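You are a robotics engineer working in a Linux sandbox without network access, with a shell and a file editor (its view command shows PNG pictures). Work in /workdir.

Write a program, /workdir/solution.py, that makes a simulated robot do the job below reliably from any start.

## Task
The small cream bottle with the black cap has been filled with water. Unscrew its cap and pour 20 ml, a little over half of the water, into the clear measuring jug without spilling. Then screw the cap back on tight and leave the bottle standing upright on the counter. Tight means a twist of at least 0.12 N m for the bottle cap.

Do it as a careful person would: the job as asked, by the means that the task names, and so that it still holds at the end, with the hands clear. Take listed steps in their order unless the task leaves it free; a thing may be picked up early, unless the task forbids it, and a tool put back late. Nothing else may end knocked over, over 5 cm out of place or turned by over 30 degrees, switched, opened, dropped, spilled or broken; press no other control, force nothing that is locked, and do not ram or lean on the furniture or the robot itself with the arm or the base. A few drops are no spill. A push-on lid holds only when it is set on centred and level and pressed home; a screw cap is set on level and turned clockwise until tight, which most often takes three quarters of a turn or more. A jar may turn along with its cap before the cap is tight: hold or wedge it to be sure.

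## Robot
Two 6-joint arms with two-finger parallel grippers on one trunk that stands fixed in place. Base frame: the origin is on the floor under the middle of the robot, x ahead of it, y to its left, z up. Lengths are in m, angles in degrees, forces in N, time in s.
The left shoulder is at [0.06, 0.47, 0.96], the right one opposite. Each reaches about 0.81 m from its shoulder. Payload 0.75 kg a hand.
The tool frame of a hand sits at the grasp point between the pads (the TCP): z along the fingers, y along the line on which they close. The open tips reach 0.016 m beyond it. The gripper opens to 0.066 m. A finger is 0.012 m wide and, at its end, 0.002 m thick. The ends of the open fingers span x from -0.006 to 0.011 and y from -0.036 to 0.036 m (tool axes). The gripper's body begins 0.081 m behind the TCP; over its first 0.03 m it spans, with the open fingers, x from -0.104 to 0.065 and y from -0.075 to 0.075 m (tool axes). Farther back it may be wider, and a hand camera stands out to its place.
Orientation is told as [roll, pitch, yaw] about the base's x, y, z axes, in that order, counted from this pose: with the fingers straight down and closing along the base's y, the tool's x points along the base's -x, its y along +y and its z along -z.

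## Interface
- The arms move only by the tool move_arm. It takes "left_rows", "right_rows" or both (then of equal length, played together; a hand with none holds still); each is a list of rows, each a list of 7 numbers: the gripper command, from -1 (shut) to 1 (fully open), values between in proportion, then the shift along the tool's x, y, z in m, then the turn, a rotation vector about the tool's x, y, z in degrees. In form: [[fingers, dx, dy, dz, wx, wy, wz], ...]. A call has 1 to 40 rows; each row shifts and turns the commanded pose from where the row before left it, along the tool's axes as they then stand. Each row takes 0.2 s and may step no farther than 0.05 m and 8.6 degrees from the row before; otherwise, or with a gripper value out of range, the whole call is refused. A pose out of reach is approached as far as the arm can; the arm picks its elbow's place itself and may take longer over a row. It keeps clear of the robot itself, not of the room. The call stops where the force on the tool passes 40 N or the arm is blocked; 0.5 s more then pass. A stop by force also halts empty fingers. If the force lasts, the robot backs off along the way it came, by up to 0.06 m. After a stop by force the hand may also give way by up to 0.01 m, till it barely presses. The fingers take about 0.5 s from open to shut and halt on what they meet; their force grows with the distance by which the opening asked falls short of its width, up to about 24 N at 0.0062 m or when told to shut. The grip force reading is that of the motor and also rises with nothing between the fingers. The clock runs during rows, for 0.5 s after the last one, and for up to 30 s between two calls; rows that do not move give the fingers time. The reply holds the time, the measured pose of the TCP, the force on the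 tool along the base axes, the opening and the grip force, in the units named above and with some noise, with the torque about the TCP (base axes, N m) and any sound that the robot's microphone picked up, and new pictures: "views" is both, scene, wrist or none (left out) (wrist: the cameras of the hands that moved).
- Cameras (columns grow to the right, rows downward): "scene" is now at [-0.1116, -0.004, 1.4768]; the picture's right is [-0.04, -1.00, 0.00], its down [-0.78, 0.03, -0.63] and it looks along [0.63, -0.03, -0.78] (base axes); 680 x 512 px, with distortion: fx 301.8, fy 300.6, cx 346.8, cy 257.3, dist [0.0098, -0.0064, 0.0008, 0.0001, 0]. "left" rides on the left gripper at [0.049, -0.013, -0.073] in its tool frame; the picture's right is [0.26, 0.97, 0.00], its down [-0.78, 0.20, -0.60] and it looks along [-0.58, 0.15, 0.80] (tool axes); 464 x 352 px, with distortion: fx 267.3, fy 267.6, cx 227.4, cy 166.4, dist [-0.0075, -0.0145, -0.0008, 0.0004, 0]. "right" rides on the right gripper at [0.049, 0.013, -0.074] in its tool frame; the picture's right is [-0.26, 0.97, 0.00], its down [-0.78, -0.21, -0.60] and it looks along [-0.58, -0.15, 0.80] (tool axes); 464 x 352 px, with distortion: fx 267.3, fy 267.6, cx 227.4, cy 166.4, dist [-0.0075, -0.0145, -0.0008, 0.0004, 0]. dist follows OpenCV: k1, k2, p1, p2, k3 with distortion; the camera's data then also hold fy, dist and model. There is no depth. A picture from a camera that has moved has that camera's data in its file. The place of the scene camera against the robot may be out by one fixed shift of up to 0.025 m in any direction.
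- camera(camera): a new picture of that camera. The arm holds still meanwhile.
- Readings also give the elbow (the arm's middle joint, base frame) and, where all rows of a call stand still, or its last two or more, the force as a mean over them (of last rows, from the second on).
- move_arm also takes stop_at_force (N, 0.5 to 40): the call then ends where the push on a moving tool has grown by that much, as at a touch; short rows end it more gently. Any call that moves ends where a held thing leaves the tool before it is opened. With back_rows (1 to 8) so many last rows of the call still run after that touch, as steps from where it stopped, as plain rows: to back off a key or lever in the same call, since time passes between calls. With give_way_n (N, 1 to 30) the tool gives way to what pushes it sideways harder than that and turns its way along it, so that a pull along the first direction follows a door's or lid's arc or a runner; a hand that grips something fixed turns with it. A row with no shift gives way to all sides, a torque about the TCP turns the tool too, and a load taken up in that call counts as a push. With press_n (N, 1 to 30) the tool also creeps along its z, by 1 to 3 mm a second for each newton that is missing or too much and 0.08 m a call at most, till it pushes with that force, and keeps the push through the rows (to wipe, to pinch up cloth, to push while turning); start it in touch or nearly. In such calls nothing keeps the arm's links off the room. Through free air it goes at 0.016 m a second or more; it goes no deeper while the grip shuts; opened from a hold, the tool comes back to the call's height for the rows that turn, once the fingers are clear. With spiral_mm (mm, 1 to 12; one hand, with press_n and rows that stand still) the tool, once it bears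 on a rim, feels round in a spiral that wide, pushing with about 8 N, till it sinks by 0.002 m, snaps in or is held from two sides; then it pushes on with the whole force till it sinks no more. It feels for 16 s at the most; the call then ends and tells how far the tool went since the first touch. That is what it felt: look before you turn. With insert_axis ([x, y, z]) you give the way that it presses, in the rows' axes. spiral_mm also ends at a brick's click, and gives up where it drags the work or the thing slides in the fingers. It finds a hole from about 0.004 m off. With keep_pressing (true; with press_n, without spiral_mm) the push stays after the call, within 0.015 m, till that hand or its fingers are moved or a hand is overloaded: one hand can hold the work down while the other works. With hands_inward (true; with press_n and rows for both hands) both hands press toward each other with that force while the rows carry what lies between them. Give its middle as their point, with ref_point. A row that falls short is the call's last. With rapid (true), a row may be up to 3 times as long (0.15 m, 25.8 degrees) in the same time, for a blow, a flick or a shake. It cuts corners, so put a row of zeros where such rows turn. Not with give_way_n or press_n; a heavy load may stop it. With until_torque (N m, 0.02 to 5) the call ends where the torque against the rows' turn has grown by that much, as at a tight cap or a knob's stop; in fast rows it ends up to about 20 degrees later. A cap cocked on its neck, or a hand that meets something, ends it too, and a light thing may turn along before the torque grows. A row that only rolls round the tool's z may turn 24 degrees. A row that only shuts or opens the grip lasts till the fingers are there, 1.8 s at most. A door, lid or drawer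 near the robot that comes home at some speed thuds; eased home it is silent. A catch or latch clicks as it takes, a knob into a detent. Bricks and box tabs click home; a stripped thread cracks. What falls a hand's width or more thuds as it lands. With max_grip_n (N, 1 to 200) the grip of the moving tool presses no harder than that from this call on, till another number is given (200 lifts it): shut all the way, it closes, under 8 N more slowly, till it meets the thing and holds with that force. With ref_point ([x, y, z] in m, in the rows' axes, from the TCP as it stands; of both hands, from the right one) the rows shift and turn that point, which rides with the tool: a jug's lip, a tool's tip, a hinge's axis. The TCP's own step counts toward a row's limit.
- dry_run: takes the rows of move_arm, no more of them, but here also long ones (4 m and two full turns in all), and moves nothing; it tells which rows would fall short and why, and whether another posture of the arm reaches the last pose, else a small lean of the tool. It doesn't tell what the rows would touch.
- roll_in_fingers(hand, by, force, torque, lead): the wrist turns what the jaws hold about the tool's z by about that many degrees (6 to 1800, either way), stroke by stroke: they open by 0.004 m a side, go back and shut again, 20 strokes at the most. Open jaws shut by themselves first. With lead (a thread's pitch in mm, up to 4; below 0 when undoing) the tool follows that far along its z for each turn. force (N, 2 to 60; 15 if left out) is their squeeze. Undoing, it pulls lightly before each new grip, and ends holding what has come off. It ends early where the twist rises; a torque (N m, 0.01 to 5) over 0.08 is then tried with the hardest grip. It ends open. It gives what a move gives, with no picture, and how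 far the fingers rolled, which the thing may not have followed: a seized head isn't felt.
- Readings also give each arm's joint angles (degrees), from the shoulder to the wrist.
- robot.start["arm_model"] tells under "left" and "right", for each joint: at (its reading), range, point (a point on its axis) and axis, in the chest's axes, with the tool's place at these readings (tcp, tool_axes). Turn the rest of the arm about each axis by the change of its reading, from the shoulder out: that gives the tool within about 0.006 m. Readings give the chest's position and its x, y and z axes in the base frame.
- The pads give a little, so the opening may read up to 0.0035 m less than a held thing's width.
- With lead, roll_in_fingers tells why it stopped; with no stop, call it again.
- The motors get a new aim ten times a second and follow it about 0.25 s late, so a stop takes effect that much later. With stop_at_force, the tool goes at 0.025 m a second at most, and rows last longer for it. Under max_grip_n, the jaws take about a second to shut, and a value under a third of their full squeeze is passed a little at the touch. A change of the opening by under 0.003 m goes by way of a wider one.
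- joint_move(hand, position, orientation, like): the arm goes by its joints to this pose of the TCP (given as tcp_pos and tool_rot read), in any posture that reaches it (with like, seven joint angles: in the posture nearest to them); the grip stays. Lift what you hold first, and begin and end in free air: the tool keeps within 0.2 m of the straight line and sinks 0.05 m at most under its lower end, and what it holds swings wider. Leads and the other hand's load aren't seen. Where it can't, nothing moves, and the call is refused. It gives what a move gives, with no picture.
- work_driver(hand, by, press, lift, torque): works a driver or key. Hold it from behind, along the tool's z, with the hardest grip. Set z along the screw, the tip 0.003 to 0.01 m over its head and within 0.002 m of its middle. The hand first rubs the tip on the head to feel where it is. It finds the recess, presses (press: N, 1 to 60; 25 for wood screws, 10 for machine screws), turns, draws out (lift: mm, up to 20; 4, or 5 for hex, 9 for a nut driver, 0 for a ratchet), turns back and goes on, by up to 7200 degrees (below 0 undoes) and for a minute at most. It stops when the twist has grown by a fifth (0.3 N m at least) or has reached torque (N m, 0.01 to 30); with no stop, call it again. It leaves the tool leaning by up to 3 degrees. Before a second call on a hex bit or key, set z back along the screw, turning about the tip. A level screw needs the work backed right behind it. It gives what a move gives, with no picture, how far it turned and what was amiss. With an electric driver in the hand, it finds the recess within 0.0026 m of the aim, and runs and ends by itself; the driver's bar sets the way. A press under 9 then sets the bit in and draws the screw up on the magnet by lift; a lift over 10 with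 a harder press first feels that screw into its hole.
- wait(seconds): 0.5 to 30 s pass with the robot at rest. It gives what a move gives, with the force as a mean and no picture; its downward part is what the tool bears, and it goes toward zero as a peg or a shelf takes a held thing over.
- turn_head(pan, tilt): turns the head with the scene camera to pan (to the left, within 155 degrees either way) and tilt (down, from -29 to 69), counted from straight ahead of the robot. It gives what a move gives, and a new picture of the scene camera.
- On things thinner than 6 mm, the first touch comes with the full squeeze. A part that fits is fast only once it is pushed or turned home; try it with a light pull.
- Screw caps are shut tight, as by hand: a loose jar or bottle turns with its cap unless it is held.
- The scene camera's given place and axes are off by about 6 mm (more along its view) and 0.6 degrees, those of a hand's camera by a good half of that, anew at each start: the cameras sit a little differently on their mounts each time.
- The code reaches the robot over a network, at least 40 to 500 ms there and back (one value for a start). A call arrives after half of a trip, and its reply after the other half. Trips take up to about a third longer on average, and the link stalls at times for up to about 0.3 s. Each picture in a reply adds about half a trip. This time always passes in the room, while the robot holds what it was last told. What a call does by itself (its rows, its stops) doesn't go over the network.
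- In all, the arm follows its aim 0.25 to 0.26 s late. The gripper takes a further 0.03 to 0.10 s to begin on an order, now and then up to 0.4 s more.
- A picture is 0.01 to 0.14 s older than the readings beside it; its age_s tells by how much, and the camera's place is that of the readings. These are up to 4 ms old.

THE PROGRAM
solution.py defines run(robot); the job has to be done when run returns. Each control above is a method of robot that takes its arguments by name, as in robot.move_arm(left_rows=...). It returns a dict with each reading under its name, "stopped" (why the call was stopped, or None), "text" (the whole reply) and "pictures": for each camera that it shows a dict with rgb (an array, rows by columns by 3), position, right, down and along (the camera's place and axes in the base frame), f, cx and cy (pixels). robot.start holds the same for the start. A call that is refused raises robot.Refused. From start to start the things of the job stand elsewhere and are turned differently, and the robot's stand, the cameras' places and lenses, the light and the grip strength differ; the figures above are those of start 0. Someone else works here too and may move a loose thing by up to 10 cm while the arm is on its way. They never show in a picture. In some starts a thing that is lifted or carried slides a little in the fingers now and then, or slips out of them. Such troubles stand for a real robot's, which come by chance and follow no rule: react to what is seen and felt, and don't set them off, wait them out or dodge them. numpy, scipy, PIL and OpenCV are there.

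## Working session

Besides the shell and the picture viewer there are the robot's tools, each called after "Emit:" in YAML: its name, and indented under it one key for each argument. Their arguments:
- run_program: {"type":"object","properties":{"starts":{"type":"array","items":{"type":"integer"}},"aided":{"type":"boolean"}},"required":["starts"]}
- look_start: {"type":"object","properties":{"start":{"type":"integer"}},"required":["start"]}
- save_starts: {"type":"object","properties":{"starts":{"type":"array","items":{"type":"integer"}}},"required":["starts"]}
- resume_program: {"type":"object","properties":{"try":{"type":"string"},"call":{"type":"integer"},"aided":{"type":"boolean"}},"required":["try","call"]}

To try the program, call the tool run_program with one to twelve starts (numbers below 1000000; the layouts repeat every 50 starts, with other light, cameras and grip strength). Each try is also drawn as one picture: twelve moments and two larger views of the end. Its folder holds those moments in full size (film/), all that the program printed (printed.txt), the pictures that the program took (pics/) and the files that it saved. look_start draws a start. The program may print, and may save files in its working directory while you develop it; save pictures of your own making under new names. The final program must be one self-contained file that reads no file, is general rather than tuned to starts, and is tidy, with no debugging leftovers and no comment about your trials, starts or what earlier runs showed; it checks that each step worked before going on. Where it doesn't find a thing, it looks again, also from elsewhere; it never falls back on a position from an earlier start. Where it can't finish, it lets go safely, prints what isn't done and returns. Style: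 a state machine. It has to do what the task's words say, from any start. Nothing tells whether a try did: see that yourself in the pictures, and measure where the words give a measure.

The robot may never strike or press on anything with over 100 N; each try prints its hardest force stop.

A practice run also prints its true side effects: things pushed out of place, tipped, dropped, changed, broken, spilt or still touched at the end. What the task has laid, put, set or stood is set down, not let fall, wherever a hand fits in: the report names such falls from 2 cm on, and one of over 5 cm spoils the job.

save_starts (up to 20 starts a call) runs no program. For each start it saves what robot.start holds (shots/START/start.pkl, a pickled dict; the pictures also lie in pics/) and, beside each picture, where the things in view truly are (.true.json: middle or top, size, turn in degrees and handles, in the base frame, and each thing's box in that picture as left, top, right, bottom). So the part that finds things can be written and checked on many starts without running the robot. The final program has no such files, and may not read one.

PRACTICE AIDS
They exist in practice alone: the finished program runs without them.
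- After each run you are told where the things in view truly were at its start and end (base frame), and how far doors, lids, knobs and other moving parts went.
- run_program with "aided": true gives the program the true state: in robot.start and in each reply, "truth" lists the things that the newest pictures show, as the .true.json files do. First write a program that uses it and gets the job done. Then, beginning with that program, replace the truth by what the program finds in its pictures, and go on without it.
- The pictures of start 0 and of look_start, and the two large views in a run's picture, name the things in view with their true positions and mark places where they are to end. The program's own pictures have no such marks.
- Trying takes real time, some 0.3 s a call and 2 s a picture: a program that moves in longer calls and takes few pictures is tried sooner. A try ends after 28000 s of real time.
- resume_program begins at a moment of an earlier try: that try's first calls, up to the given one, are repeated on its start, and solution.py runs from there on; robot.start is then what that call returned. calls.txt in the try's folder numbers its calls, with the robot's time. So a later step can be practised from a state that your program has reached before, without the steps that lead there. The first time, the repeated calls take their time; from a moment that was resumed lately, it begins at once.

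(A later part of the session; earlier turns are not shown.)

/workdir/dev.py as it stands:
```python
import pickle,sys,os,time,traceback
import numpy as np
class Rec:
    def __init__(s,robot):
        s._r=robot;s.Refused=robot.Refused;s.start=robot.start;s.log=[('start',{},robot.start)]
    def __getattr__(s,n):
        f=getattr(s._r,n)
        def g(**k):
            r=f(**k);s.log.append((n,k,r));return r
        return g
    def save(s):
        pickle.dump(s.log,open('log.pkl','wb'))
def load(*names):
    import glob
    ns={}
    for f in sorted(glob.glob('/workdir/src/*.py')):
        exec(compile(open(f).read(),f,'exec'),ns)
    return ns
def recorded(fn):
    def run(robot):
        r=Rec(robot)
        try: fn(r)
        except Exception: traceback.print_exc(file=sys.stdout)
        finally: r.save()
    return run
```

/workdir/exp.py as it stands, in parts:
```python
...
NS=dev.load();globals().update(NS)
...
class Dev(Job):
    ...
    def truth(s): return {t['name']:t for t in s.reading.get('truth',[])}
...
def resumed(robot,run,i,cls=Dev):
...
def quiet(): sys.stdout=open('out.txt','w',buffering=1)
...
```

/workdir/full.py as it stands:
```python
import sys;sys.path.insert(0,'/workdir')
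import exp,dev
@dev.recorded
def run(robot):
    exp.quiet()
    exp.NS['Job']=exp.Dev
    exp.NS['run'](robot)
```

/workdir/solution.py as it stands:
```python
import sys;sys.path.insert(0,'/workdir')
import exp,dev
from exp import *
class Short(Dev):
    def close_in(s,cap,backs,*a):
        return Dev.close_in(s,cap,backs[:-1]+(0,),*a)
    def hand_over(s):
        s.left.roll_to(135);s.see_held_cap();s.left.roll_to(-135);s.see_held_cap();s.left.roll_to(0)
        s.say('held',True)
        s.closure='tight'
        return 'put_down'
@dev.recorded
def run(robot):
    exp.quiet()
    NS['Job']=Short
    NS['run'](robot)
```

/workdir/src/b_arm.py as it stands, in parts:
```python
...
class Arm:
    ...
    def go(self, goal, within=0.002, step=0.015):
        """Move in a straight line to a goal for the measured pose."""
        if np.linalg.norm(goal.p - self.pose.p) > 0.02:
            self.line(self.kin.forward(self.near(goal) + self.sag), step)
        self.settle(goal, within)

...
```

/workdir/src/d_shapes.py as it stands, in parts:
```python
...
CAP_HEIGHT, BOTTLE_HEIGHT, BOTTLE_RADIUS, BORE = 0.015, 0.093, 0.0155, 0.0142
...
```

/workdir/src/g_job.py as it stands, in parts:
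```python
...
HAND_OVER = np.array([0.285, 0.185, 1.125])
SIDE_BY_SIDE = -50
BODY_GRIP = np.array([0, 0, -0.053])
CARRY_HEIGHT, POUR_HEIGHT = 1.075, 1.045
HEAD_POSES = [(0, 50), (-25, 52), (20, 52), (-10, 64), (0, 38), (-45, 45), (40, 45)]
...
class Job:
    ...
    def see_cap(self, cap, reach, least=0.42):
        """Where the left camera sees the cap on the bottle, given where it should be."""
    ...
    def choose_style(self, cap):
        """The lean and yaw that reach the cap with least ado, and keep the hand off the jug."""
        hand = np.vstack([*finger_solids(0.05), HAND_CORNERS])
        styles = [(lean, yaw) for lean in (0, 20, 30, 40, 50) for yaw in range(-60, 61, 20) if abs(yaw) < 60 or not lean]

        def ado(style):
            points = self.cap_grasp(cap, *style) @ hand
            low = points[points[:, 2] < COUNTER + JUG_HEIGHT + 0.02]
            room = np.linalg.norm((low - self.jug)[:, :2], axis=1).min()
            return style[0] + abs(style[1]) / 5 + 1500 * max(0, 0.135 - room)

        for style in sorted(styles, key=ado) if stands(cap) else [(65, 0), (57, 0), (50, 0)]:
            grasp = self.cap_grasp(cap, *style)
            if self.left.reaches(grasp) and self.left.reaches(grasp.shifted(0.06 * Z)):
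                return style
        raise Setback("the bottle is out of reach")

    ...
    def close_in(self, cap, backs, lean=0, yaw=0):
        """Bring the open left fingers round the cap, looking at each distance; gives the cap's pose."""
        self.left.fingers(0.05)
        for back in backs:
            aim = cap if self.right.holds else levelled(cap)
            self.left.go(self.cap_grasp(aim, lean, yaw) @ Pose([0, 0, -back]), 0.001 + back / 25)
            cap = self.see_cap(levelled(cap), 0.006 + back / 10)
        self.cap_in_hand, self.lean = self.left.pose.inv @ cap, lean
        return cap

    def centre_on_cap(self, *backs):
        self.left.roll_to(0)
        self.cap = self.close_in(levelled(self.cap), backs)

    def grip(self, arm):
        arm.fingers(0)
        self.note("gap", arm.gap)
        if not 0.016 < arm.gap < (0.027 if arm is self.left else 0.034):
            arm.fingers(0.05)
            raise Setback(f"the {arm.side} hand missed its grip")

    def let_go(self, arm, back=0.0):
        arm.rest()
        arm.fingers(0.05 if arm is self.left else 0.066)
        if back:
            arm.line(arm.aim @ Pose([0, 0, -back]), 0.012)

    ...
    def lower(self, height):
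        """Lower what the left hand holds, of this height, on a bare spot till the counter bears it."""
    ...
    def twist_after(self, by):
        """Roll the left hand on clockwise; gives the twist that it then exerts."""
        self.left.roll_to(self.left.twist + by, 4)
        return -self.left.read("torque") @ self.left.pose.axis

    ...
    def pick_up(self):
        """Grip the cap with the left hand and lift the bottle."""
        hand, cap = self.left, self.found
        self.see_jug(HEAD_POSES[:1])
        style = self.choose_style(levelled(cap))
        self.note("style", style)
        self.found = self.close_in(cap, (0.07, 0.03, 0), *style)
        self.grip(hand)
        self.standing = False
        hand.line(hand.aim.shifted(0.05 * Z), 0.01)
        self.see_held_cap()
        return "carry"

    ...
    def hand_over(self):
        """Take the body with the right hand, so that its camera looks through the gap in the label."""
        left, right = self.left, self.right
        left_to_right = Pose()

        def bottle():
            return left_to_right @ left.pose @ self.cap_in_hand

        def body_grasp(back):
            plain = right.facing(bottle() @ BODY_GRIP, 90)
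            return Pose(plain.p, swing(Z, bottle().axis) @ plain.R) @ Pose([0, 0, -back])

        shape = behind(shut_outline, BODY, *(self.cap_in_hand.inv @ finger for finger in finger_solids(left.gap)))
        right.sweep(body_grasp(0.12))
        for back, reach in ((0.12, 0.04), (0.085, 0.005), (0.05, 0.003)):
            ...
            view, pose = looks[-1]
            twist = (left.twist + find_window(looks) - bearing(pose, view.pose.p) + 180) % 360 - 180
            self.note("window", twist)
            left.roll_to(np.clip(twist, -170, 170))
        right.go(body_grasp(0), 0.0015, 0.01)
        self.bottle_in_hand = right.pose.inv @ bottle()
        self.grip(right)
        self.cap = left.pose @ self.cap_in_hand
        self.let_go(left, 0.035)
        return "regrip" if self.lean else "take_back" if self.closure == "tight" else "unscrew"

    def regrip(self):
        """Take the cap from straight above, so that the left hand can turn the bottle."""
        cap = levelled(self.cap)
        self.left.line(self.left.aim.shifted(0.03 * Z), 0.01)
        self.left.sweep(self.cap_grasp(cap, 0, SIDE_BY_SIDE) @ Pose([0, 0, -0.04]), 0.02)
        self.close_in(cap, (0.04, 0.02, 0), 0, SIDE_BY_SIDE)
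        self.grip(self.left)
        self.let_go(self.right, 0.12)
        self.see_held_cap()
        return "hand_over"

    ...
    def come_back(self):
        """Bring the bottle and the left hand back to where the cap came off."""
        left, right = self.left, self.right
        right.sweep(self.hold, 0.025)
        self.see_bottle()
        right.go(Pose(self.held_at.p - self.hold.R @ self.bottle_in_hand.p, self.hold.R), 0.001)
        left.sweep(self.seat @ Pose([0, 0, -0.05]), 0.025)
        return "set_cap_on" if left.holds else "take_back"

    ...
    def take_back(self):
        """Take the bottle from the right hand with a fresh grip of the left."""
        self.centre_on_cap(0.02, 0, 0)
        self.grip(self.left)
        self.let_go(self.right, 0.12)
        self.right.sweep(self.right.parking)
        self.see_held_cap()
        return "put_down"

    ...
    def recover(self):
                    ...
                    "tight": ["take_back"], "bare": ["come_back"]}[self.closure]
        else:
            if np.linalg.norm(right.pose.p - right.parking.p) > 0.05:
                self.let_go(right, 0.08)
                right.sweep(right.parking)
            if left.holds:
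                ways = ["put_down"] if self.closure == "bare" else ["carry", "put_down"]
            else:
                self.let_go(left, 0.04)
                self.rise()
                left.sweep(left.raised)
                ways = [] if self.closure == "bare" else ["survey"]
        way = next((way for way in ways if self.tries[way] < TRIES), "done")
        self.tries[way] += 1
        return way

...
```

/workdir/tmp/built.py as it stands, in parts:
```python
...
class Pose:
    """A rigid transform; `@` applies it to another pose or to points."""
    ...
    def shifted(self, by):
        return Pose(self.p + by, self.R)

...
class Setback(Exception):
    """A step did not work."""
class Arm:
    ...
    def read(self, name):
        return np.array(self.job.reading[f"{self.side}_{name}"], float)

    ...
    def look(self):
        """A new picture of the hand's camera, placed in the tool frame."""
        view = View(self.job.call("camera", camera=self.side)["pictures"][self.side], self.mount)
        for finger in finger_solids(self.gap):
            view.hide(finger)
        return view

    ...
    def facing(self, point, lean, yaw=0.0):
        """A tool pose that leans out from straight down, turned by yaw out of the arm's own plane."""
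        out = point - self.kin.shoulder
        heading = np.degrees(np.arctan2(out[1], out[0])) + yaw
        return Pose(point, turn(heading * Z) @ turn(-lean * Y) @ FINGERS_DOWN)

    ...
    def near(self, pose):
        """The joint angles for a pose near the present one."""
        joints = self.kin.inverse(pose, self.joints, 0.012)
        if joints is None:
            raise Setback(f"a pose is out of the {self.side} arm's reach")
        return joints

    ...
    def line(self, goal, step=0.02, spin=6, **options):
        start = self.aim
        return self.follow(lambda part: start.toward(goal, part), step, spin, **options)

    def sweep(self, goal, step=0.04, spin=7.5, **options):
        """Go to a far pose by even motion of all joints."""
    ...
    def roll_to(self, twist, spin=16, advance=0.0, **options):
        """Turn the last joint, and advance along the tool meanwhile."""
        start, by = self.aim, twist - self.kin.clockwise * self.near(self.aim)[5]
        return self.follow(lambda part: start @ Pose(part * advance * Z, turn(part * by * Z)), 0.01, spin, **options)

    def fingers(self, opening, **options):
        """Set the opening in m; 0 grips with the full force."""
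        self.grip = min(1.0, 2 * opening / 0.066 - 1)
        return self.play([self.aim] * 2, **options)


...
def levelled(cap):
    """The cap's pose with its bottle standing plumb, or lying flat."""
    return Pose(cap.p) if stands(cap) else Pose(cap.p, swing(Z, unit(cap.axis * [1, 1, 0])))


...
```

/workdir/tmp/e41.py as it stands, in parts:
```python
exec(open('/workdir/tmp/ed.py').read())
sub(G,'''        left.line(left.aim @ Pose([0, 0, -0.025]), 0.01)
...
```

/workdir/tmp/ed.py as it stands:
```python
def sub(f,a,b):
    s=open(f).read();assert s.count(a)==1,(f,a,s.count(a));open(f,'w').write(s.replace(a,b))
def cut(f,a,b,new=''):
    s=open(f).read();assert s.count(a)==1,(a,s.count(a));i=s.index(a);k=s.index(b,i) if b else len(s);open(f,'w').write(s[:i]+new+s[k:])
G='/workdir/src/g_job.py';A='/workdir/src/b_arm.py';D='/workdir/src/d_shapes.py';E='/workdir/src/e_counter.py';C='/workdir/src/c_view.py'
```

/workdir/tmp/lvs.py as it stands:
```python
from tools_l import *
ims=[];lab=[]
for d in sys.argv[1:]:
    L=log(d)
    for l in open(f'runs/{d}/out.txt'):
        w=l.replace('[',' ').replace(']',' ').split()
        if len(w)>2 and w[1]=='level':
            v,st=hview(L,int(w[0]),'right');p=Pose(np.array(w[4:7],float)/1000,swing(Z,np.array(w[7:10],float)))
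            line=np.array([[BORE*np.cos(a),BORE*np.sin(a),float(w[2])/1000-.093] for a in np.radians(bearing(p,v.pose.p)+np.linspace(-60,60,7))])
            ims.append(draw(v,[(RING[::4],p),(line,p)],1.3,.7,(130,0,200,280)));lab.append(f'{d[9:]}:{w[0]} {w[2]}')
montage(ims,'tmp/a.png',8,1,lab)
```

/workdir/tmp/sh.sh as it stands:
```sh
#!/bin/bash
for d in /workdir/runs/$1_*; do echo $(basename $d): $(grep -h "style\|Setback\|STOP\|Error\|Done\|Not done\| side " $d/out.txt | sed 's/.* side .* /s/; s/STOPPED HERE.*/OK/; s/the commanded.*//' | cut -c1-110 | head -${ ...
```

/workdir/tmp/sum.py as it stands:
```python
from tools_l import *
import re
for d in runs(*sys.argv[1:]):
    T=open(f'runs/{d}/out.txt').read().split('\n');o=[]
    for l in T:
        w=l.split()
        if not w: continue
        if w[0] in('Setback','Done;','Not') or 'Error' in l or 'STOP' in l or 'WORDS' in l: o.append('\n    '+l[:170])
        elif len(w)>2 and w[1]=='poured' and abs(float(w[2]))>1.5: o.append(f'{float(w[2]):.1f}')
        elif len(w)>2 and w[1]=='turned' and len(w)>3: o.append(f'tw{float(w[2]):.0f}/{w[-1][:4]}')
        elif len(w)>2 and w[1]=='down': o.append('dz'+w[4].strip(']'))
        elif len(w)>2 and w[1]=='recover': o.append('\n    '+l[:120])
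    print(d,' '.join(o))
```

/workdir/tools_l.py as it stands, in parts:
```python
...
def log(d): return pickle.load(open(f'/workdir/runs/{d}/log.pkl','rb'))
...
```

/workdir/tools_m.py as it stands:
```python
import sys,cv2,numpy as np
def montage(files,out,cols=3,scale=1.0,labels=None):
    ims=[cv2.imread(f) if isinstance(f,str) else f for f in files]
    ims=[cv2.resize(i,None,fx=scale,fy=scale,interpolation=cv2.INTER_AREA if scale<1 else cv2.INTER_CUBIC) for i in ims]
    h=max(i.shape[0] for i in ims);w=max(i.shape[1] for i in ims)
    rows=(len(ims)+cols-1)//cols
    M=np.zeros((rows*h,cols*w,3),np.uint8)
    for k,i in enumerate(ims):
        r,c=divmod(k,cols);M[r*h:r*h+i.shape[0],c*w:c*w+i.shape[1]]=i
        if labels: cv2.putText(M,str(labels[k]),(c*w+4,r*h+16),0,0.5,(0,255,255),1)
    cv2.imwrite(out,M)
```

```bash
cd /workdir; cat > tmp/lv2.py <<'EOF'
import glob,re
import numpy as np
R=[]
for f in sorted(glob.glob('runs/02[28]*/out.txt')+glob.glob('runs/035*/out.txt')):
    T=open(f).read().split('\n');o=[]
    for l in T:
        if ' tilt ' in l: break
        m=re.match(r'(\d+) level (\S+) (\S+)',l)
        if m and float(m.group(3))>.11: o.append(float(m.group(2)))
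    if len(o)>1: R.append((o[0],o[-1]))
R=np.array(R);print(R.T);print(R.mean(0),R.std(0),R.mean(1).std())
EOF
./py tmp/lv2.py; cat spill.py | head -30; grep -n "ml" tools_l.py tmp/lvs.py | head
```

```text
[[46.1 59.9 60.7 60.5 60.3 59.7 59.9 60.1 60.7 60.3 60.1 60.1 60.2 60.6
  60.4 60.2 60.6 59.4 59.6 60.6 60.4 59.8 59.8 60.  60.8 59.6 59.2 59.2
  59.2 59.2 60.4]
 [60.3 59.7 61.5 60.9 62.1 60.5 61.5 60.9 61.1 60.7 61.3 60.3 59.8 61.
  60.  60.8 60.4 60.2 59.4 60.4 60.2 59.8 59.6 60.  60.6 59.8 60.  59.8
  60.4 61.2 59.2]]
[59.6        60.43225806] [2.51062259 0.67124684] 1.3295880453912972
import sys;sys.path.insert(0,'/workdir')
from exp import *
@dev.recorded
def run(robot):
    quiet()
    j=Dev(robot);s='prepare'
    while s!='come_back':
        s=getattr(j,s)()
        if s=='pour': j.hand_error=np.array([j.jug[0]-.44,-.15,0])
        j.mark(s)
    j.right.sweep(j.hold,.025);j.see_bottle();j.measure_poured()
```

```bash
cd /workdir; cat > tmp/t1.py <<'EOF'
from tools_l import *
L=log('028_start57')
for n,k,r in L[::-1]:
    if r.get('truth'):
        for t in r['truth']: print(t)
        break
EOF
./py tmp/t1.py; cat tmp/lvs.py | head -30; grep -n "def " tools_l.py
```

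```text
{'name': 'shower gel bottle', 'centre': [0.357, 0.174, 0.845], 'size': [0.031, 0.031, 0.09], 'yaw': 119.0, 'tilt': 0, 'foot_top_z': [0.8, 0.89]}
{'name': 'measuring jug', 'centre': [0.285, -0.038, 0.872], 'size': [0.173, 0.12, 0.145], 'yaw': 127.0, 'tilt': 0, 'foot_top_z': [0.8, 0.945], 'handles': [[0.237, 0.026, 0.88]]}
{'name': 'bottle cap', 'centre': [0.357, 0.174, 0.886], 'size': [0.024, 0.024, 0.015], 'yaw': 8.0, 'tilt': 0, 'foot_top_z': [0.878, 0.893]}
from tools_l import *
ims=[];lab=[]
for d in sys.argv[1:]:
    L=log(d)
    for l in open(f'runs/{d}/out.txt'):
        w=l.replace('[',' ').replace(']',' ').split()
        if len(w)>2 and w[1]=='level':
            v,st=hview(L,int(w[0]),'right');p=Pose(np.array(w[4:7],float)/1000,swing(Z,np.array(w[7:10],float)))
            line=np.array([[BORE*np.cos(a),BORE*np.sin(a),float(w[2])/1000-.093] for a in np.radians(bearing(p,v.pose.p)+np.linspace(-60,60,7))])
            ims.append(draw(v,[(RING[::4],p),(line,p)],1.3,.7,(130,0,200,280)));lab.append(f'{d[9:]}:{w[0]} {w[2]}')
montage(ims,'tmp/a.png',8,1,lab)
5:def log(d): return pickle.load(open(f'/workdir/runs/{d}/log.pkl','rb'))
6:def pics(L,cam=None):
8:def bgr(p,gam=1): 
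11:def sheet(d,cam=None,lo=1,hi=9999,cols=4,scale=1,gam=.7,out='/workdir/tmp/a.png',ids=None):
14:def draw(view,outlines,scale=2,gam=.6,crop=None,edges=None):
23:def state(L,i):
29:def tool(st,h): return Pose(st[h+'_tcp_pos'],Rotation.from_euler("xyz",st[h+"_tool_rot"],degrees=True).as_matrix()@FINGERS_DOWN)
30:def hview(Lg,i,h=None):
34:def tru(st,n): return [t for t in st['truth'] if n in t['name']][0]
36:def shot(s,cam='scene'):
39:def unplain(x):
42:def runs(*pre): return [d.split('/')[-1] for p in pre for d in sorted(glob.glob(f'/workdir/runs/{p}_start*'),key=lambda d:int(d.split('start')[-1]))]
43:def jobs(L): return [(i,{k:unplain(v) for k,v in r['job'][0].items()}) for i,(n,k,r) in enumerate(L) if 'job' in r]
```

```bash
cd /workdir; cat > tmp/e42.py <<'EOF'
exec(open('/workdir/tmp/ed.py').read())
sub(G,'''CARRY_HEIGHT, POUR_HEIGHT''','''# For carrying, the fingers reach this much past the cap, over the ring on the neck.
CARRY_DEPTH = 0.006
CARRY_HEIGHT, POUR_HEIGHT''')
sub(G,'(0.07, 0.03, 0), *style)','(0.07, 0.03, -CARRY_DEPTH), *style)')
sub(G,'(0.04, 0.02, 0), 0, SIDE_BY_SIDE)','(0.04, 0.02, -CARRY_DEPTH), 0, SIDE_BY_SIDE)')
sub(G,'self.centre_on_cap(0.02, 0, 0)\n        self.grip(self.left)','self.centre_on_cap(0.02, 0, -CARRY_DEPTH)\n        self.grip(self.left)')
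sub(G,'''Pose([0, 0, -back]), 0.001 + back / 25)
            cap = self.see_cap(levelled(cap), 0.006 + back / 10)''','''Pose([0, 0, -back]), 0.001 + max(back, 0) / 25)
            cap = self.see_cap(levelled(cap), 0.006 + max(back, 0) / 10)''')
sub(G,'''        styles = [(lean, yaw) for lean in (0, 20, 30, 40, 50) for yaw in range(-60, 61, 20) if abs(yaw) < 60 or not lean]
''','''        styles = [(lean, yaw) for lean in (0, 20, 30, 40, 50) for yaw in range(-40, 41, 20)] + [(0, -60), (0, 60)]
''')
sub(G,'self.let_go(left, 0.035)\n        return "regrip"','self.let_go(left, 0.04)\n        return "regrip"')
sub(G,'self.let_go(left, 0.035)\n            ways','self.let_go(left, 0.04)\n            ways')
EOF
./py tmp/e42.py; cp full.py solution.py
```

```text
(no output)
```

Emit:
run_program:
  starts: [72,73,74,75,76,77,78,79,50,51,52,54]
  aided: true

```text
start 72: the program ran to its end; ended at 474 s after 289 calls; force stops 0; side effects: none; picture: runs/038_start72/film.png
truly, at the start (base frame, m): shower gel bottle middle [0.297, 0.176, 0.845], turned 54.0 degrees; measuring jug middle [0.389, 0.007, 0.872], turned -72.0 degrees; bottle cap middle [0.297, 0.176, 0.886], turned 54.0 degrees
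truly, at the end (base frame, m): shower gel bottle middle [0.3, 0.195, 0.845], turned 161.0 degrees; measuring jug middle [0.389, 0.007, 0.872], turned -72.0 degrees; bottle cap middle [0.3, 0.195, 0.886], turned 28.0 degrees; cleaning cloth middle [0.686, -0.245, 0.818]

start 73: the program ran to its end; ended at 492 s after 273 calls; force stops 0; side effects: none; picture: runs/038_start73/film.png
truly, at the start (base frame, m): shower gel bottle middle [0.357, 0.128, 0.845], turned -37.0 degrees; measuring jug middle [0.535, -0.054, 0.872], turned -167.0 degrees; bottle cap middle [0.357, 0.128, 0.886], turned -37.0 degrees
truly, at the end (base frame, m): shower gel bottle middle [0.357, 0.128, 0.845], turned 158.0 degrees; measuring jug middle [0.535, -0.054, 0.872], turned -167.0 degrees; bottle cap middle [0.357, 0.128, 0.886], turned 51.0 degrees; cleaning cloth middle [0.736, -0.295, 0.818]

start 74: the program ran to its end; ended at 573 s after 323 calls; force stops 0; side effects: none; picture: runs/038_start74/film.png
truly, at the start (base frame, m): shower gel bottle middle [0.469, 0.065, 0.845], turned 16.0 degrees; measuring jug middle [0.403, -0.134, 0.872], turned 115.0 degrees; bottle cap middle [0.469, 0.065, 0.886], turned 16.0 degrees
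truly, at the end (base frame, m): shower gel bottle middle [0.458, 0.109, 0.845], turned 157.0 degrees; measuring jug middle [0.403, -0.134, 0.872], turned 115.0 degrees
truly, parts that move: basin stopper slides from 0 (shut) to 13 (open) mm: 13 at the start, 13 to 13 on the way, 13 at the end

start 75: the program ran to its end; ended at 518 s after 275 calls; force stops 0; side effects: none; picture: runs/038_start75/film.png
truly, at the start (base frame, m): shower gel bottle middle [0.513, 0.19, 0.845], turned 85.0 degrees; measuring jug middle [0.421, -0.003, 0.872], turned 28.0 degrees; bottle cap middle [0.513, 0.19, 0.886], turned 85.0 degrees
truly, at the end (base frame, m): shower gel bottle middle [0.517, 0.199, 0.845], turned -171.0 degrees; measuring jug middle [0.421, -0.003, 0.872], turned 28.0 degrees; bottle cap middle [0.517, 0.199, 0.886], turned 67.0 degrees
truly, parts that move: basin stopper slides from 0 (shut) to 13 (open) mm: 13 at the start, 13 to 13 on the way, 13 at the end

start 76: the program ran to its end; ended at 482 s after 280 calls; force stops 0; side effects: none; picture: runs/038_start76/film.png
truly, at the start (base frame, m): shower gel bottle middle [0.318, 0.28, 0.845], turned -17.0 degrees; measuring jug middle [0.407, -0.216, 0.872], turned -61.0 degrees; bottle cap middle [0.318, 0.28, 0.886], turned -17.0 degrees
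truly, at the end (base frame, m): shower gel bottle middle [0.313, 0.283, 0.845], turned 169.0 degrees; measuring jug middle [0.407, -0.216, 0.872], turned -61.0 degrees; bottle cap middle [0.313, 0.283, 0.886], turned 66.0 degrees; cleaning cloth middle [0.686, -0.245, 0.818]; round tray middle [0.692, -0.245, 0.815], turned -90.0 degrees

start 77: the program ran to its end; ended at 533 s after 307 calls; force stops 0; side effects: none; picture: runs/038_start77/film.png
truly, at the start (base frame, m): shower gel bottle middle [0.504, 0.249, 0.845], turned 142.0 degrees; measuring jug middle [0.419, -0.157, 0.872], turned 24.0 degrees; bottle cap middle [0.504, 0.249, 0.886], turned 142.0 degrees
truly, at the end (base frame, m): shower gel bottle middle [0.47, 0.212, 0.845], turned 170.0 degrees; measuring jug middle [0.419, -0.157, 0.872], turned 24.0 degrees; bottle cap middle [0.47, 0.212, 0.886], turned 45.0 degrees
truly, parts that move: towel ring turns from 0 (shut) to 100 (open) degrees: 0 at the start, 0 to 0 on the way, 0 at the end

start 78: the program ran to its end; ended at 771 s after 387 calls; force stops 0; side effects: none; picture: runs/038_start78/film.png
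truly, at the start (base frame, m): shower gel bottle middle [0.508, 0.092, 0.845], turned -67.0 degrees; measuring jug middle [0.46, -0.133, 0.872], turned -114.0 degrees; bottle cap middle [0.508, 0.092, 0.886], turned -67.0 degrees
truly, at the end (base frame, m): shower gel bottle middle [0.473, 0.122, 0.845], turned 162.0 degrees; measuring jug middle [0.46, -0.133, 0.872], turned -114.0 degrees; cleaning cloth middle [0.736, -0.296, 0.818]; round tray middle [0.742, -0.295, 0.815], turned -90.0 degrees

start 79: the program ran to its end; ended at 497 s after 298 calls; force stops 0; side effects: none; picture: runs/038_start79/film.png
truly, at the start (base frame, m): shower gel bottle middle [0.446, 0.226, 0.845], turned -101.0 degrees; measuring jug middle [0.363, -0.162, 0.872], turned -107.0 degrees; bottle cap middle [0.446, 0.226, 0.886], turned -101.0 degrees
truly, at the end (base frame, m): shower gel bottle middle [0.454, 0.22, 0.845], turned 171.0 degrees; measuring jug middle [0.363, -0.162, 0.872], turned -107.0 degrees; bottle cap middle [0.454, 0.22, 0.886], turned 66.0 degrees
truly, parts that move: towel ring turns from 0 (shut) to 100 (open) degrees: 0 at the start, 0 to 0 on the way, 0 at the end

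start 50: the program ran to its end; ended at 553 s after 269 calls; force stops 0; side effects: none; picture: runs/038_start50/film.png
truly, at the start (base frame, m): shower gel bottle middle [0.241, 0.228, 0.845], turned 97.0 degrees; measuring jug middle [0.298, -0.219, 0.872], turned 107.0 degrees; bottle cap middle [0.241, 0.228, 0.886], turned 97.0 degrees
truly, at the end (base frame, m): shower gel bottle middle [0.273, 0.229, 0.845], turned 149.0 degrees; measuring jug middle [0.298, -0.219, 0.872], turned 107.0 degrees; bottle cap middle [0.273, 0.229, 0.886], turned 43.0 degrees; cleaning cloth middle [0.636, -0.245, 0.818]; round tray middle [0.642, -0.245, 0.815], turned -90.0 degrees
truly, parts that move: towel ring turns from 0 (shut) to 100 (open) degrees: 0 at the start, 0 to 0 on the way, 0 at the end

start 51: the program ran to its end; ended at 455 s after 265 calls; force stops 0; side effects: none; picture: runs/038_start51/film.png
truly, at the start (base frame, m): shower gel bottle middle [0.475, 0.162, 0.845], turned -165.0 degrees; measuring jug middle [0.378, -0.26, 0.872], turned 55.0 degrees; bottle cap middle [0.475, 0.162, 0.886], turned -165.0 degrees
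truly, at the end (base frame, m): shower gel bottle middle [0.484, 0.152, 0.845], turned 164.0 degrees; measuring jug middle [0.378, -0.26, 0.872], turned 55.0 degrees; cleaning cloth middle [0.686, -0.295, 0.818]; round tray middle [0.692, -0.295, 0.815], turned -90.0 degrees
truly, parts that move: basin stopper slides from 0 (shut) to 13 (open) mm: 13 at the start, 13 to 13 on the way, 13 at the end

start 52: the program ran to its end; ended at 482 s after 290 calls; force stops 0; side effects: none; picture: runs/038_start52/film.png
truly, at the start (base frame, m): shower gel bottle middle [0.311, 0.356, 0.845], turned -132.0 degrees; measuring jug middle [0.398, -0.151, 0.872], turned 75.0 degrees; bottle cap middle [0.311, 0.356, 0.886], turned -132.0 degrees
truly, at the end (base frame, m): shower gel bottle middle [0.324, 0.34, 0.845], turned 171.0 degrees; measuring jug middle [0.398, -0.151, 0.872], turned 75.0 degrees; bottle cap middle [0.324, 0.34, 0.886], turned 71.0 degrees
truly, parts that move: towel ring turns from 0 (shut) to 100 (open) degrees: 0 at the start, 0 to 0 on the way, 0 at the end

start 54: the program ran to its end; ended at 578 s after 296 calls; force stops 0; side effects: none; picture: runs/038_start54/film.png
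truly, at the start (base frame, m): shower gel bottle middle [0.418, 0.109, 0.845], turned 123.0 degrees; measuring jug middle [0.406, -0.043, 0.872], turned 109.0 degrees; bottle cap middle [0.418, 0.109, 0.886], turned 123.0 degrees
truly, at the end (base frame, m): shower gel bottle middle [0.426, 0.163, 0.845], turned 172.0 degrees; measuring jug middle [0.406, -0.043, 0.872], turned 109.0 degrees; bottle cap middle [0.426, 0.163, 0.886], turned 68.0 degrees; cleaning cloth middle [0.686, -0.245, 0.818]
```

```bash
cd /workdir; ./py tmp/sum.py 038; tmp/sh.sh 038
```

```text
038_start50 3.4 9.0 17.0 19.0 19.9 tw-41/0.28 dz-6.1 
    Done; about 20 ml were poured.
038_start51 2.2 7.1 15.1 18.4 20.0 tw-43/0.33 dz-5.2 
    Done; about 20 ml were poured.
038_start52 3.5 9.0 16.9 19.4 20.6 tw-46/0.33 dz-4.7 
    Done; about 21 ml were poured.
038_start54 5.2 11.8 16.7 19.4 20.0 tw-40/0.27 dz-6.6 
    Done; about 20 ml were poured.
038_start72 4.4 11.2 15.8 19.0 20.4 tw-27/0.28 dz-6.2 
    Done; about 20 ml were poured.
038_start73 1.9 7.2 15.3 18.2 19.8 tw-42/0.29 dz-9.7 
    Done; about 20 ml were poured.
038_start74 4.7 11.4 17.5 18.6 20.1 tw-40/0.28 dz-2.6 
    Done; about 20 ml were poured.
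038_start75 3.5 10.3 16.5 19.1 20.3 tw-26/0.29 dz-6.5 
    Done; about 20 ml were poured.
038_start76 3.3 8.4 16.1 18.9 20.5 tw-40/0.35 dz-6.1 
    Done; about 21 ml were poured.
038_start77 4.6 10.8 17.0 19.3 20.4 tw-26/0.36 dz-5.7 
    Done; about 20 ml were poured.
038_start78 4.8 12.4 16.7 19.1 20.4 tw-24/0.37 dz-4.4 
    Done; about 20 ml were poured.
038_start79 4.7 11.8 17.4 19.5 tw-38/0.32 dz-4.0 
    Done; about 20 ml were poured.
038_start50: 11 style (0 0)|s0.9298|s0.9355|s0.9231|Done; about 20 ml were poured.|
038_start51: 11 style (0 0)|s1|s1|s1|Done; about 20 ml were poured.|
038_start52: 11 style (0 0)|s0.9531|s0.9143|s0.92|Done; about 21 ml were poured.|
038_start54: 11 style (0 -40)|s0.9661|s1|s1|Done; about 20 ml were poured.|
038_start72: 11 style (0 0)|s0.9643|s1|s1|Done; about 20 ml were poured.|
038_start73: 11 style (0 0)|s1|s1|s1|Done; about 20 ml were poured.|
038_start74: 11 style (20 0)|s0.8919|s0.9062|s0.84|s0.9167|s1|s0.9286|Done; about 20 ml were poured.|
038_start75: 11 style (0 0)|s0.9844|s1|s1|Done; about 20 ml were poured.|
038_start76: 11 style (0 0)|s1|s1|s1|Done; about 21 ml were poured.|
038_start77: 11 style (0 0)|s1|s0.9792|s0.963|Done; about 20 ml were poured.|
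038_start78: 11 style (20 0)|s0.92|s1|s0.96|s0.8909|s1|s1|Done; about 20 ml were poured.|
038_start79: 11 style (0 0)|s0.9767|s0.875|s0.6923|Done; about 20 ml were poured.|
```

```bash
cd /workdir; for s in 52 73 72; do grep "== take_back\| turned " runs/038_start$s/out.txt | cut -c1-420; done; cat > solution.py <<'EOF'
import sys;sys.path.insert(0,'/workdir')
import exp,dev,json
from exp import *
@dev.recorded
def run(robot):
    exp.quiet()
    run_,i=open('/workdir/tmp/resume.txt').read().split()
    j=resumed(robot,run_,int(i));left=j.left
    j.centre_on_cap(0,0)
    left.roll_to(40);left.roll_to(30,4)
    free=[j.twist_after(-3) for _ in range(6)];print('free',np.round(free,2))
    j.grip(left)
    for k in range(26):
        t=j.twist_after(-2 if k<18 else -5)
        print(k,f'twist {left.twist:.1f} aim {left.kin.clockwise*left.near(left.aim)[5]:.1f} torque {t-np.mean(free):.3f}')
EOF
echo "038_start52 $(grep '== take_back' runs/038_start52/out.txt | cut -d' ' -f1)" > tmp/resume.txt; cat tmp/resume.txt
```

```text
190 turned 164.5
241 turned -46.2 -0.006935 [0.000 0.000 0.055 0.084 0.056 0.062 0.110 0.078 0.036 0.086 0.078 0.069 0.170 0.138 0.157 0.165 0.135 0.186 0.216 0.224 0.203 0.174 0.236 0.226 0.275 0.257 0.219 0.270 0.250 0.214 0.245 0.308 0.331]
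243 == take_back t 405.8 ([0.289 0.183 1.086] 4 151)
175 turned 164.4
222 turned -41.9 0.04729 [0.000 0.000 -0.015 0.077 0.069 0.028 0.067 0.041 0.020 -0.010 0.078 0.181 0.188 0.189 0.205 0.174 0.228 0.154 0.209 0.248 0.170 0.278 0.234 0.260 0.241 0.239 0.252 0.228 0.300 0.268 0.290]
224 == take_back t 405.7 ([0.276 0.181 1.089] 5 151)
178 turned 164.4
237 turned -26.6 0.05244 [0.000 0.000 0.052 0.012 0.057 -0.029 -0.005 -0.006 0.034 -0.016 0.075 0.046 0.045 0.183 0.213 0.134 0.153 0.232 0.243 0.222 0.213 0.235 0.253 0.235 0.214 0.244 0.172 0.234 0.193 0.184 0.251 0.271 0.212 0.241 0.193 0.212 0.212 0.204 0.320 0.223 0.285]
239 == take_back t 395.5 ([0.278 0.184 1.068] 3 154)
038_start52 243
```

Emit:
resume_program:
  try: "038_start52"
  call: 243
  aided: true

```text
start 52: the program ran to its end; ended at 466 s after 49 calls; force stops 0; side effects: gel is still touched; gel/cap is still touched; picture: runs/039_start52/film.png
truly, at the start (base frame, m): shower gel bottle middle [0.311, 0.356, 0.845], turned -132.0 degrees; measuring jug middle [0.398, -0.151, 0.872], turned 75.0 degrees; bottle cap middle [0.311, 0.356, 0.886], turned -132.0 degrees
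truly, at the end (base frame, m): shower gel bottle middle [0.288, 0.184, 1.085], turned 151.0 degrees; measuring jug middle [0.398, -0.151, 0.872], turned 75.0 degrees; bottle cap middle [0.285, 0.181, 1.128], turned 119.0 degrees
```

```bash
cd /workdir; d=$(ls -d runs/039*); cat $d/out.txt; echo "038_start72 239" > tmp/resume.txt
```

```text
251 cap [-0.662 0.274 2.711][-0.059 0.003 -0.998] 0.6556
257 cap [0.011 1.148 1.828][0.006 -0.003 -1.000] 0.7556
free [ 0.01  0.01 -0.05 -0.08  0.01 -0.07]
266 gap 0.0223
0 twist 9.6 aim 9.5 torque 0.003
1 twist 7.7 aim 7.6 torque 0.037
2 twist 5.9 aim 5.7 torque -0.042
3 twist 4.2 aim 3.9 torque -0.106
4 twist 2.1 aim 2.2 torque 0.017
5 twist 0.3 aim 0.1 torque 0.038
6 twist -1.5 aim -1.7 torque -0.076
7 twist -3.4 aim -3.5 torque 0.011
8 twist -4.9 aim -5.4 torque -0.002
9 twist -6.9 aim -6.9 torque -0.020
10 twist -8.5 aim -8.9 torque -0.036
11 twist -10.4 aim -10.5 torque -0.037
12 twist -12.0 aim -12.4 torque -0.040
13 twist -13.7 aim -14.0 torque -0.006
14 twist -15.6 aim -15.7 torque 0.010
15 twist -17.5 aim -17.6 torque -0.090
16 twist -19.5 aim -19.5 torque 0.013
17 twist -21.5 aim -21.5 torque 0.002
18 twist -26.3 aim -26.5 torque -0.031
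19 twist -31.3 aim -31.3 torque -0.014
20 twist -36.1 aim -36.3 torque -0.020
21 twist -41.1 aim -41.1 torque -0.107
22 twist -46.0 aim -46.1 torque 0.015
23 twist -50.9 aim -51.0 torque -0.013
24 twist -55.7 aim -55.9 torque -0.043
25 twist -60.6 aim -60.7 torque -0.002
```

Emit:
resume_program:
  try: "038_start72"
  call: 239
  aided: true

```text
start 72: the program ran to its end; ended at 454 s after 49 calls; force stops 0; side effects: gel/cap tipped; gel is still touched; picture: runs/040_start72/film.png
truly, at the start (base frame, m): shower gel bottle middle [0.297, 0.176, 0.845], turned 54.0 degrees; measuring jug middle [0.389, 0.007, 0.872], turned -72.0 degrees; bottle cap middle [0.297, 0.176, 0.886], turned 54.0 degrees
truly, at the end (base frame, m): shower gel bottle middle [0.288, 0.179, 1.06], turned 160.0 degrees; measuring jug middle [0.389, 0.007, 0.872], turned -72.0 degrees
```

```bash
cd /workdir; d=$(ls -d runs/040*); cat $d/out.txt
```

```text
244 cap [-0.1 -1.4 11.0][-0.005 -0.012 -1.000] 0.4444
253 cap [-0.499 -0.206 -1.714][-0.001 -0.015 -1.000] 0.4222
free [-0.04 -0.03 -0.07 -0.01 -0.03 -0.01]
262 gap 0.017
0 twist 10.7 aim 9.4 torque -0.287
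1 twist 9.9 aim 8.7 torque -0.347
2 twist 9.2 aim 7.9 torque -0.308
3 twist 8.2 aim 7.2 torque -0.308
4 twist 7.2 aim 6.2 torque -0.318
5 twist 6.0 aim 5.2 torque -0.289
6 twist 5.0 aim 4.0 torque -0.279
7 twist 3.7 aim 3.0 torque -0.276
8 twist 2.5 aim 1.7 torque -0.265
9 twist 1.5 aim 0.5 torque -0.245
10 twist 0.4 aim -0.5 torque -0.256
11 twist -0.7 aim -1.6 torque -0.248
12 twist -2.2 aim -2.7 torque -0.065
13 twist -4.0 aim -4.2 torque -0.067
14 twist -5.8 aim -6.0 torque -0.087
15 twist -7.6 aim -7.8 torque -0.116
16 twist -9.0 aim -9.6 torque -0.136
17 twist -10.1 aim -11.0 torque -0.157
18 twist -14.4 aim -15.1 torque -0.226
19 twist -19.4 aim -19.4 torque -0.050
20 twist -23.5 aim -24.4 torque -0.297
21 twist -28.7 aim -28.5 torque -0.024
22 twist -33.8 aim -33.7 torque -0.055
23 twist -37.8 aim -38.8 torque -0.383
24 twist -42.7 aim -42.8 torque -0.191
288 move_arm STOP stopped in row 4 (left hand): the held thing left the tool; the commanded pose is now the measured one
Traceback (most recent call last):
  File "/workdir/dev.py", line 22, in run
    try: fn(r)
         ~~^^^
  File "solution.py", line 14, in run
    t=j.twist_after(-2 if k<18 else -5)
  File "/workdir/src/g_job.py", line 269, in twist_after
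    self.left.roll_to(self.left.twist + by, 4)
    ~~~~~~~~~~~~~~~~~^^^^^^^^^^^^^^^^^^^^^^^^^
  File "/workdir/src/b_arm.py", line 203, in roll_to
    return self.follow(lambda part: start @ Pose(part * advance * Z, turn(part * by * Z)), 0.01, spin, **options)
           ~~~~~~~~~~~^^^^^^^^^^^^^^^^^^^^^^^^^^^^^^^^^^^^^^^^^^^^^^^^^^^^^^^^^^^^^^^^^^^^^^^^^^^^^^^^^^^^^^^^^^^
  File "/workdir/src/b_arm.py", line 136, in follow
    return self.play(poses + poses[-1:], **options)
           ~~~~~~~~~^^^^^^^^^^^^^^^^^^^^^^^^^^^^^^^
  File "/workdir/src/b_arm.py", line 109, in play
    raise Setback(f"the {self.side} arm was stopped: {reply['stopped']}")
Setback: the left arm was stopped: stopped in row 4 (left hand): the held thing left the tool; the commanded pose is now the measured one
```

```bash
cd /workdir; cat > loosen.py <<'EOF'
import sys;sys.path.insert(0,'/workdir')
import exp,dev
from exp import *
class T(Dev):
    def yaws(s):
        s.left.look();s.right.look();t=s.truth()
        return [(v['yaw'],v['centre'][2]) for k,v in t.items() if 'bottle' in k]
    def go_to_jug(s):
        s.pour_done=True;return 'set_cap_on'
    def unscrew(s):
        if not hasattr(s,'first'):
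            s.first=True;s.test('as found',12)
            s.let_go(s.left)
        return Dev.unscrew(s)
    def test(j,tag,n):
        left=j.left
        j.centre_on_cap(0.02,0,0)
        left.roll_to(40);left.roll_to(30,4)
        free=[j.twist_after(-3) for _ in range(6)]
        j.grip(left);print(tag,'yaws',j.yaws());o=[]
        for k in range(n):
            t=j.twist_after(-2 if k<14 else -5)
            o.append(f'{left.twist:.0f}:{t-np.mean(free):.2f}')
        print(tag,*o);print(tag,'yaws',j.yaws())
    def take_back(s):
        s.test('after',24);return 'done'
@dev.recorded
def run(robot):
    exp.quiet()
    NS['Job']=T
    NS['run'](robot)
EOF
cp loosen.py solution.py
```

```text
(no output)
```

Emit:
run_program:
  starts: [52,76,73,50]
  aided: true

```text
start 52: the program ran to its end; ended at 377 s after 287 calls; force stops 0; side effects: gel is still touched; gel/cap is still touched; picture: runs/041_start52/film.png
truly, at the start (base frame, m): shower gel bottle middle [0.311, 0.356, 0.845], turned -132.0 degrees; measuring jug middle [0.398, -0.151, 0.872], turned 75.0 degrees; bottle cap middle [0.311, 0.356, 0.886], turned -132.0 degrees
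truly, at the end (base frame, m): shower gel bottle middle [0.285, 0.178, 1.071], turned 150.0 degrees; measuring jug middle [0.398, -0.151, 0.872], turned 75.0 degrees; bottle cap middle [0.282, 0.176, 1.112], turned 115.0 degrees

start 76: the program ran to its end; ended at 400 s after 289 calls; force stops 0; side effects: gel is still touched; gel/cap is still touched; picture: runs/041_start76/film.png
truly, at the start (base frame, m): shower gel bottle middle [0.318, 0.28, 0.845], turned -17.0 degrees; measuring jug middle [0.407, -0.216, 0.872], turned -61.0 degrees; bottle cap middle [0.318, 0.28, 0.886], turned -17.0 degrees
truly, at the end (base frame, m): shower gel bottle middle [0.286, 0.189, 1.081], turned 154.0 degrees; measuring jug middle [0.407, -0.216, 0.872], turned -61.0 degrees; bottle cap middle [0.289, 0.188, 1.122], turned 125.0 degrees

start 73: the program ran to its end; ended at 428 s after 293 calls; force stops 0; side effects: gel is still touched; gel/cap is still touched; picture: runs/041_start73/film.png
truly, at the start (base frame, m): shower gel bottle middle [0.357, 0.128, 0.845], turned -37.0 degrees; measuring jug middle [0.535, -0.054, 0.872], turned -167.0 degrees; bottle cap middle [0.357, 0.128, 0.886], turned -37.0 degrees
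truly, at the end (base frame, m): shower gel bottle middle [0.279, 0.179, 1.087], turned 153.0 degrees; measuring jug middle [0.535, -0.054, 0.872], turned -167.0 degrees; bottle cap middle [0.28, 0.182, 1.129], turned 123.0 degrees

start 50: the program ran to its end; ended at 450 s after 267 calls; force stops 0; side effects: gel is still touched; gel/cap is still touched; picture: runs/041_start50/film.png
truly, at the start (base frame, m): shower gel bottle middle [0.241, 0.228, 0.845], turned 97.0 degrees; measuring jug middle [0.298, -0.219, 0.872], turned 107.0 degrees; bottle cap middle [0.241, 0.228, 0.886], turned 97.0 degrees
truly, at the end (base frame, m): shower gel bottle middle [0.283, 0.178, 1.086], turned 141.0 degrees; measuring jug middle [0.298, -0.219, 0.872], turned 107.0 degrees; bottle cap middle [0.283, 0.177, 1.128], turned 107.0 degrees
```

```bash
cd /workdir; for d in runs/041*; do echo $d; grep "as found\|after\| turned \|Setb\|Error" $d/out.txt | cut -c1-420; done
```

```text
runs/041_start50
as found yaws [(141.0, 1.086), (141.0, 1.127)]
as found 13:-0.21 12:-0.19 11:-0.21 10:-0.17 9:-0.20 8:-0.24 7:-0.21 5:-0.20 4:-0.18 3:-0.16 2:-0.16 0:-0.11
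as found yaws [(141.0, 1.085), (155.0, 1.126)]
171 turned 164.4
214 turned -41.4 0.07042 [0.000 0.000 0.024 0.000 0.001 0.038 0.020 0.023 -0.027 -0.012 0.054 0.129 0.151 0.171 0.223 0.175 0.182 0.215 0.223 0.216 0.173 0.173 0.177 0.186 0.143 0.366]
after yaws [(141.0, 1.086), (48.0, 1.127)]
after 13:-0.19 12:-0.19 11:-0.24 11:-0.20 10:-0.20 9:-0.24 8:-0.22 7:-0.23 6:-0.22 5:-0.18 4:-0.22 2:-0.21 1:-0.09 0:-0.16 -4:-0.12 -8:-0.09 -13:-0.07 -18:-0.05 -22:-0.04 -27:-0.04 -32:-0.05 -37:-0.07 -41:-0.04 -46:-0.09
after yaws [(141.0, 1.086), (107.0, 1.128)]
runs/041_start52
as found yaws [(149.0, 1.069), (149.0, 1.11)]
as found 12:-0.23 11:-0.26 10:-0.24 9:-0.24 8:-0.26 8:-0.24 6:-0.29 6:-0.23 5:-0.22 4:-0.20 2:-0.21 1:-0.19
as found yaws [(149.0, 1.07), (161.0, 1.111)]
178 turned 164.5
234 turned -33.4 0.01807 [0.000 0.000 0.047 0.045 0.005 0.047 0.013 0.006 0.006 0.014 0.014 0.036 0.133 0.194 0.164 0.154 0.105 0.154 0.215 0.222 0.194 0.230 0.214 0.213 0.239 0.252 0.252 0.221 0.273 0.282 0.251 0.283]
after yaws [(149.0, 1.071), (47.0, 1.112)]
after 9:-0.20 8:-0.27 7:-0.24 5:-0.21 4:-0.24 3:-0.22 1:-0.17 -0:-0.20 -2:-0.13 -3:-0.04 -5:-0.07 -6:-0.15 -8:-0.03 -10:-0.07 -15:-0.02 -20:0.01 -25:-0.02 -29:-0.01 -34:0.01 -39:0.00 -44:0.00 -48:0.02 -53:0.02 -58:0.00
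after yaws [(150.0, 1.071), (115.0, 1.112)]
runs/041_start73
as found yaws [(154.0, 1.089), (154.0, 1.13)]
as found 14:-0.29 13:-0.18 12:-0.21 11:-0.23 10:-0.23 9:-0.19 8:-0.23 7:-0.20 6:-0.27 5:-0.15 3:-0.14 2:-0.26
as found yaws [(154.0, 1.09), (166.0, 1.131)]
184 turned 164.6
241 turned -41.8 0.02512 [0.000 0.000 0.047 0.027 0.017 -0.000 0.009 0.048 0.040 0.009 0.068 0.160 0.175 0.185 0.268 0.198 0.206 0.230 0.200 0.167 0.187 0.217 0.265 0.235 0.274 0.245 0.267 0.245 0.248 0.268 0.250 0.215 0.254 0.284 0.245 0.267 0.314]
after yaws [(153.0, 1.087), (61.0, 1.128)]
after 12:-0.24 11:-0.26 10:-0.29 9:-0.21 8:-0.24 7:-0.23 6:-0.28 5:-0.19 4:-0.21 2:-0.21 1:-0.16 -0:-0.27 -2:-0.14 -3:-0.14 -8:-0.09 -12:-0.05 -17:-0.04 -22:-0.03 -26:-0.06 -31:-0.03 -36:-0.03 -40:-0.00 -45:-0.05 -49:-0.07
after yaws [(153.0, 1.087), (123.0, 1.129)]
runs/041_start76
as found yaws [(158.0, 1.082), (158.0, 1.122)]
as found 12:-0.17 11:-0.17 10:-0.16 9:-0.17 8:-0.20 7:-0.21 6:-0.20 4:-0.19 3:-0.13 2:-0.13 1:-0.11 -0:-0.13
as found yaws [(158.0, 1.081), (171.0, 1.122)]
178 turned 164.4
227 turned -40.5 0.05551 [0.000 0.000 -0.036 0.028 0.018 0.004 0.008 -0.001 -0.059 0.006 -0.008 0.085 0.147 0.161 0.259 0.183 0.270 0.163 0.269 0.204 0.214 0.252 0.201 0.180 0.260 0.307 0.296]
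after yaws [(154.0, 1.082), (62.0, 1.122)]
after 11:-0.26 10:-0.26 9:-0.30 8:-0.29 7:-0.27 6:-0.18 5:-0.21 4:-0.24 3:-0.26 2:-0.21 0:-0.20 -1:-0.18 -2:-0.18 -3:-0.15 -8:-0.15 -13:-0.12 -18:-0.07 -23:-0.04 -27:-0.11 -32:-0.03 -37:-0.04 -42:-0.05 -46:-0.03 -52:-0.04
after yaws [(154.0, 1.081), (125.0, 1.122)]
```

```bash
cd /workdir; cat > tmp/e43.py <<'EOF'
exec(open('/workdir/tmp/ed.py').read())
sub(G,'''        left, right = self.left, self.right
        right.sweep(self.hold, 0.025)
''','''        left, right = self.left, self.right
        if self.closure == "open" and not left.holds:
            raise Setback("the cap has slipped from the fingers")
        right.sweep(self.hold, 0.025)
''')
sub(G,'return "set_cap_on" if left.holds else "take_back"','return "set_cap_on" if self.closure == "open" else "take_back"')
EOF
./py tmp/e43.py
cat > faults.py <<'EOF'
import sys;sys.path.insert(0,'/workdir')
import exp,dev,os
from exp import *
from collections import Counter
N=Counter()
def once(k,n=1):
    N[k]+=1;return N[k]<=n
class Quick(Dev):
    def measure(s):
        s.pour_done=True;return 'come_back'
class Jam(Quick):
    def screw_on(s):
        if once('jam'):
            s.closure='loose';s.left.roll_to(40,8,.001);raise Setback('INJECTED jam')
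        return Dev.screw_on(s)
    def hand_over(s):
        if once('ho'):
            r=s.right;r.sweep(r.facing(HAND_OVER+BODY_GRIP,90)@Pose([0,0,-.12]));raise Setback('INJECTED hand_over')
        return Dev.hand_over(s)
class Lost(Quick):
    def go_to_jug(s):
        n=Dev.go_to_jug(s);s.left.fingers(.05);s.left.fingers(0);return n
class NoCap(Quick):
    def set_cap_on(s):
        s.left.go(s.seat@Pose([0,0,-.03]));raise Setback('INJECTED cap')
class Neck(Quick):
    def see_neck(s,*a):
        if once('neck'): raise Setback('INJECTED neck')
        return Dev.see_neck(s,*a)
    def tighten(s):
        if once('t'):
            s.centre_on_cap(0,0);s.left.roll_to(120);s.grip(s.left);s.left.roll_to(165);raise Setback('INJECTED tighten')
        return Dev.tighten(s)
class NoJug(Dev):
    def see_jug(s,h):
        return Dev.see_jug(s,h[:1]) and s.closure!='open'
class Back(Quick):
    def take_back(s):
        if once('tb'):
            s.centre_on_cap(.02);raise Setback('INJECTED take_back')
        return Dev.take_back(s)
    def put_down(s):
        if once('pd'):
            s.lower(BOTTLE_HEIGHT);s.left.line(s.left.aim.shifted(.05*Z),.01);raise Setback('INJECTED cling')
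        return Dev.put_down(s)
    def withdraw(s):
        if once('wd'):
            s.standing=False;raise Setback('INJECTED not seen after release')
        return Dev.withdraw(s)
@dev.recorded
def run(robot):
    exp.quiet()
    q=open('/workdir/tmp/queue.txt').read().split()
    x=np.array(robot.start['truth'] and [t['centre'] for t in robot.start['truth'] if 'shower' in t['name']][0])
    name=min(q,key=lambda w:np.linalg.norm(np.array(w.split(':')[1:],float)-x[:2])).split(':')[0]
    print('MODE',name)
    NS['Job']=globals()[name]
    NS['run'](robot)
EOF
echo "Jam:0.297:0.176 Lost:0.357:0.128 NoCap:0.318:0.28 Neck:0.446:0.226 NoJug:0.475:0.162 Back:0.311:0.356" > tmp/queue.txt; cp faults.py solution.py
```

```text
(no output)
```

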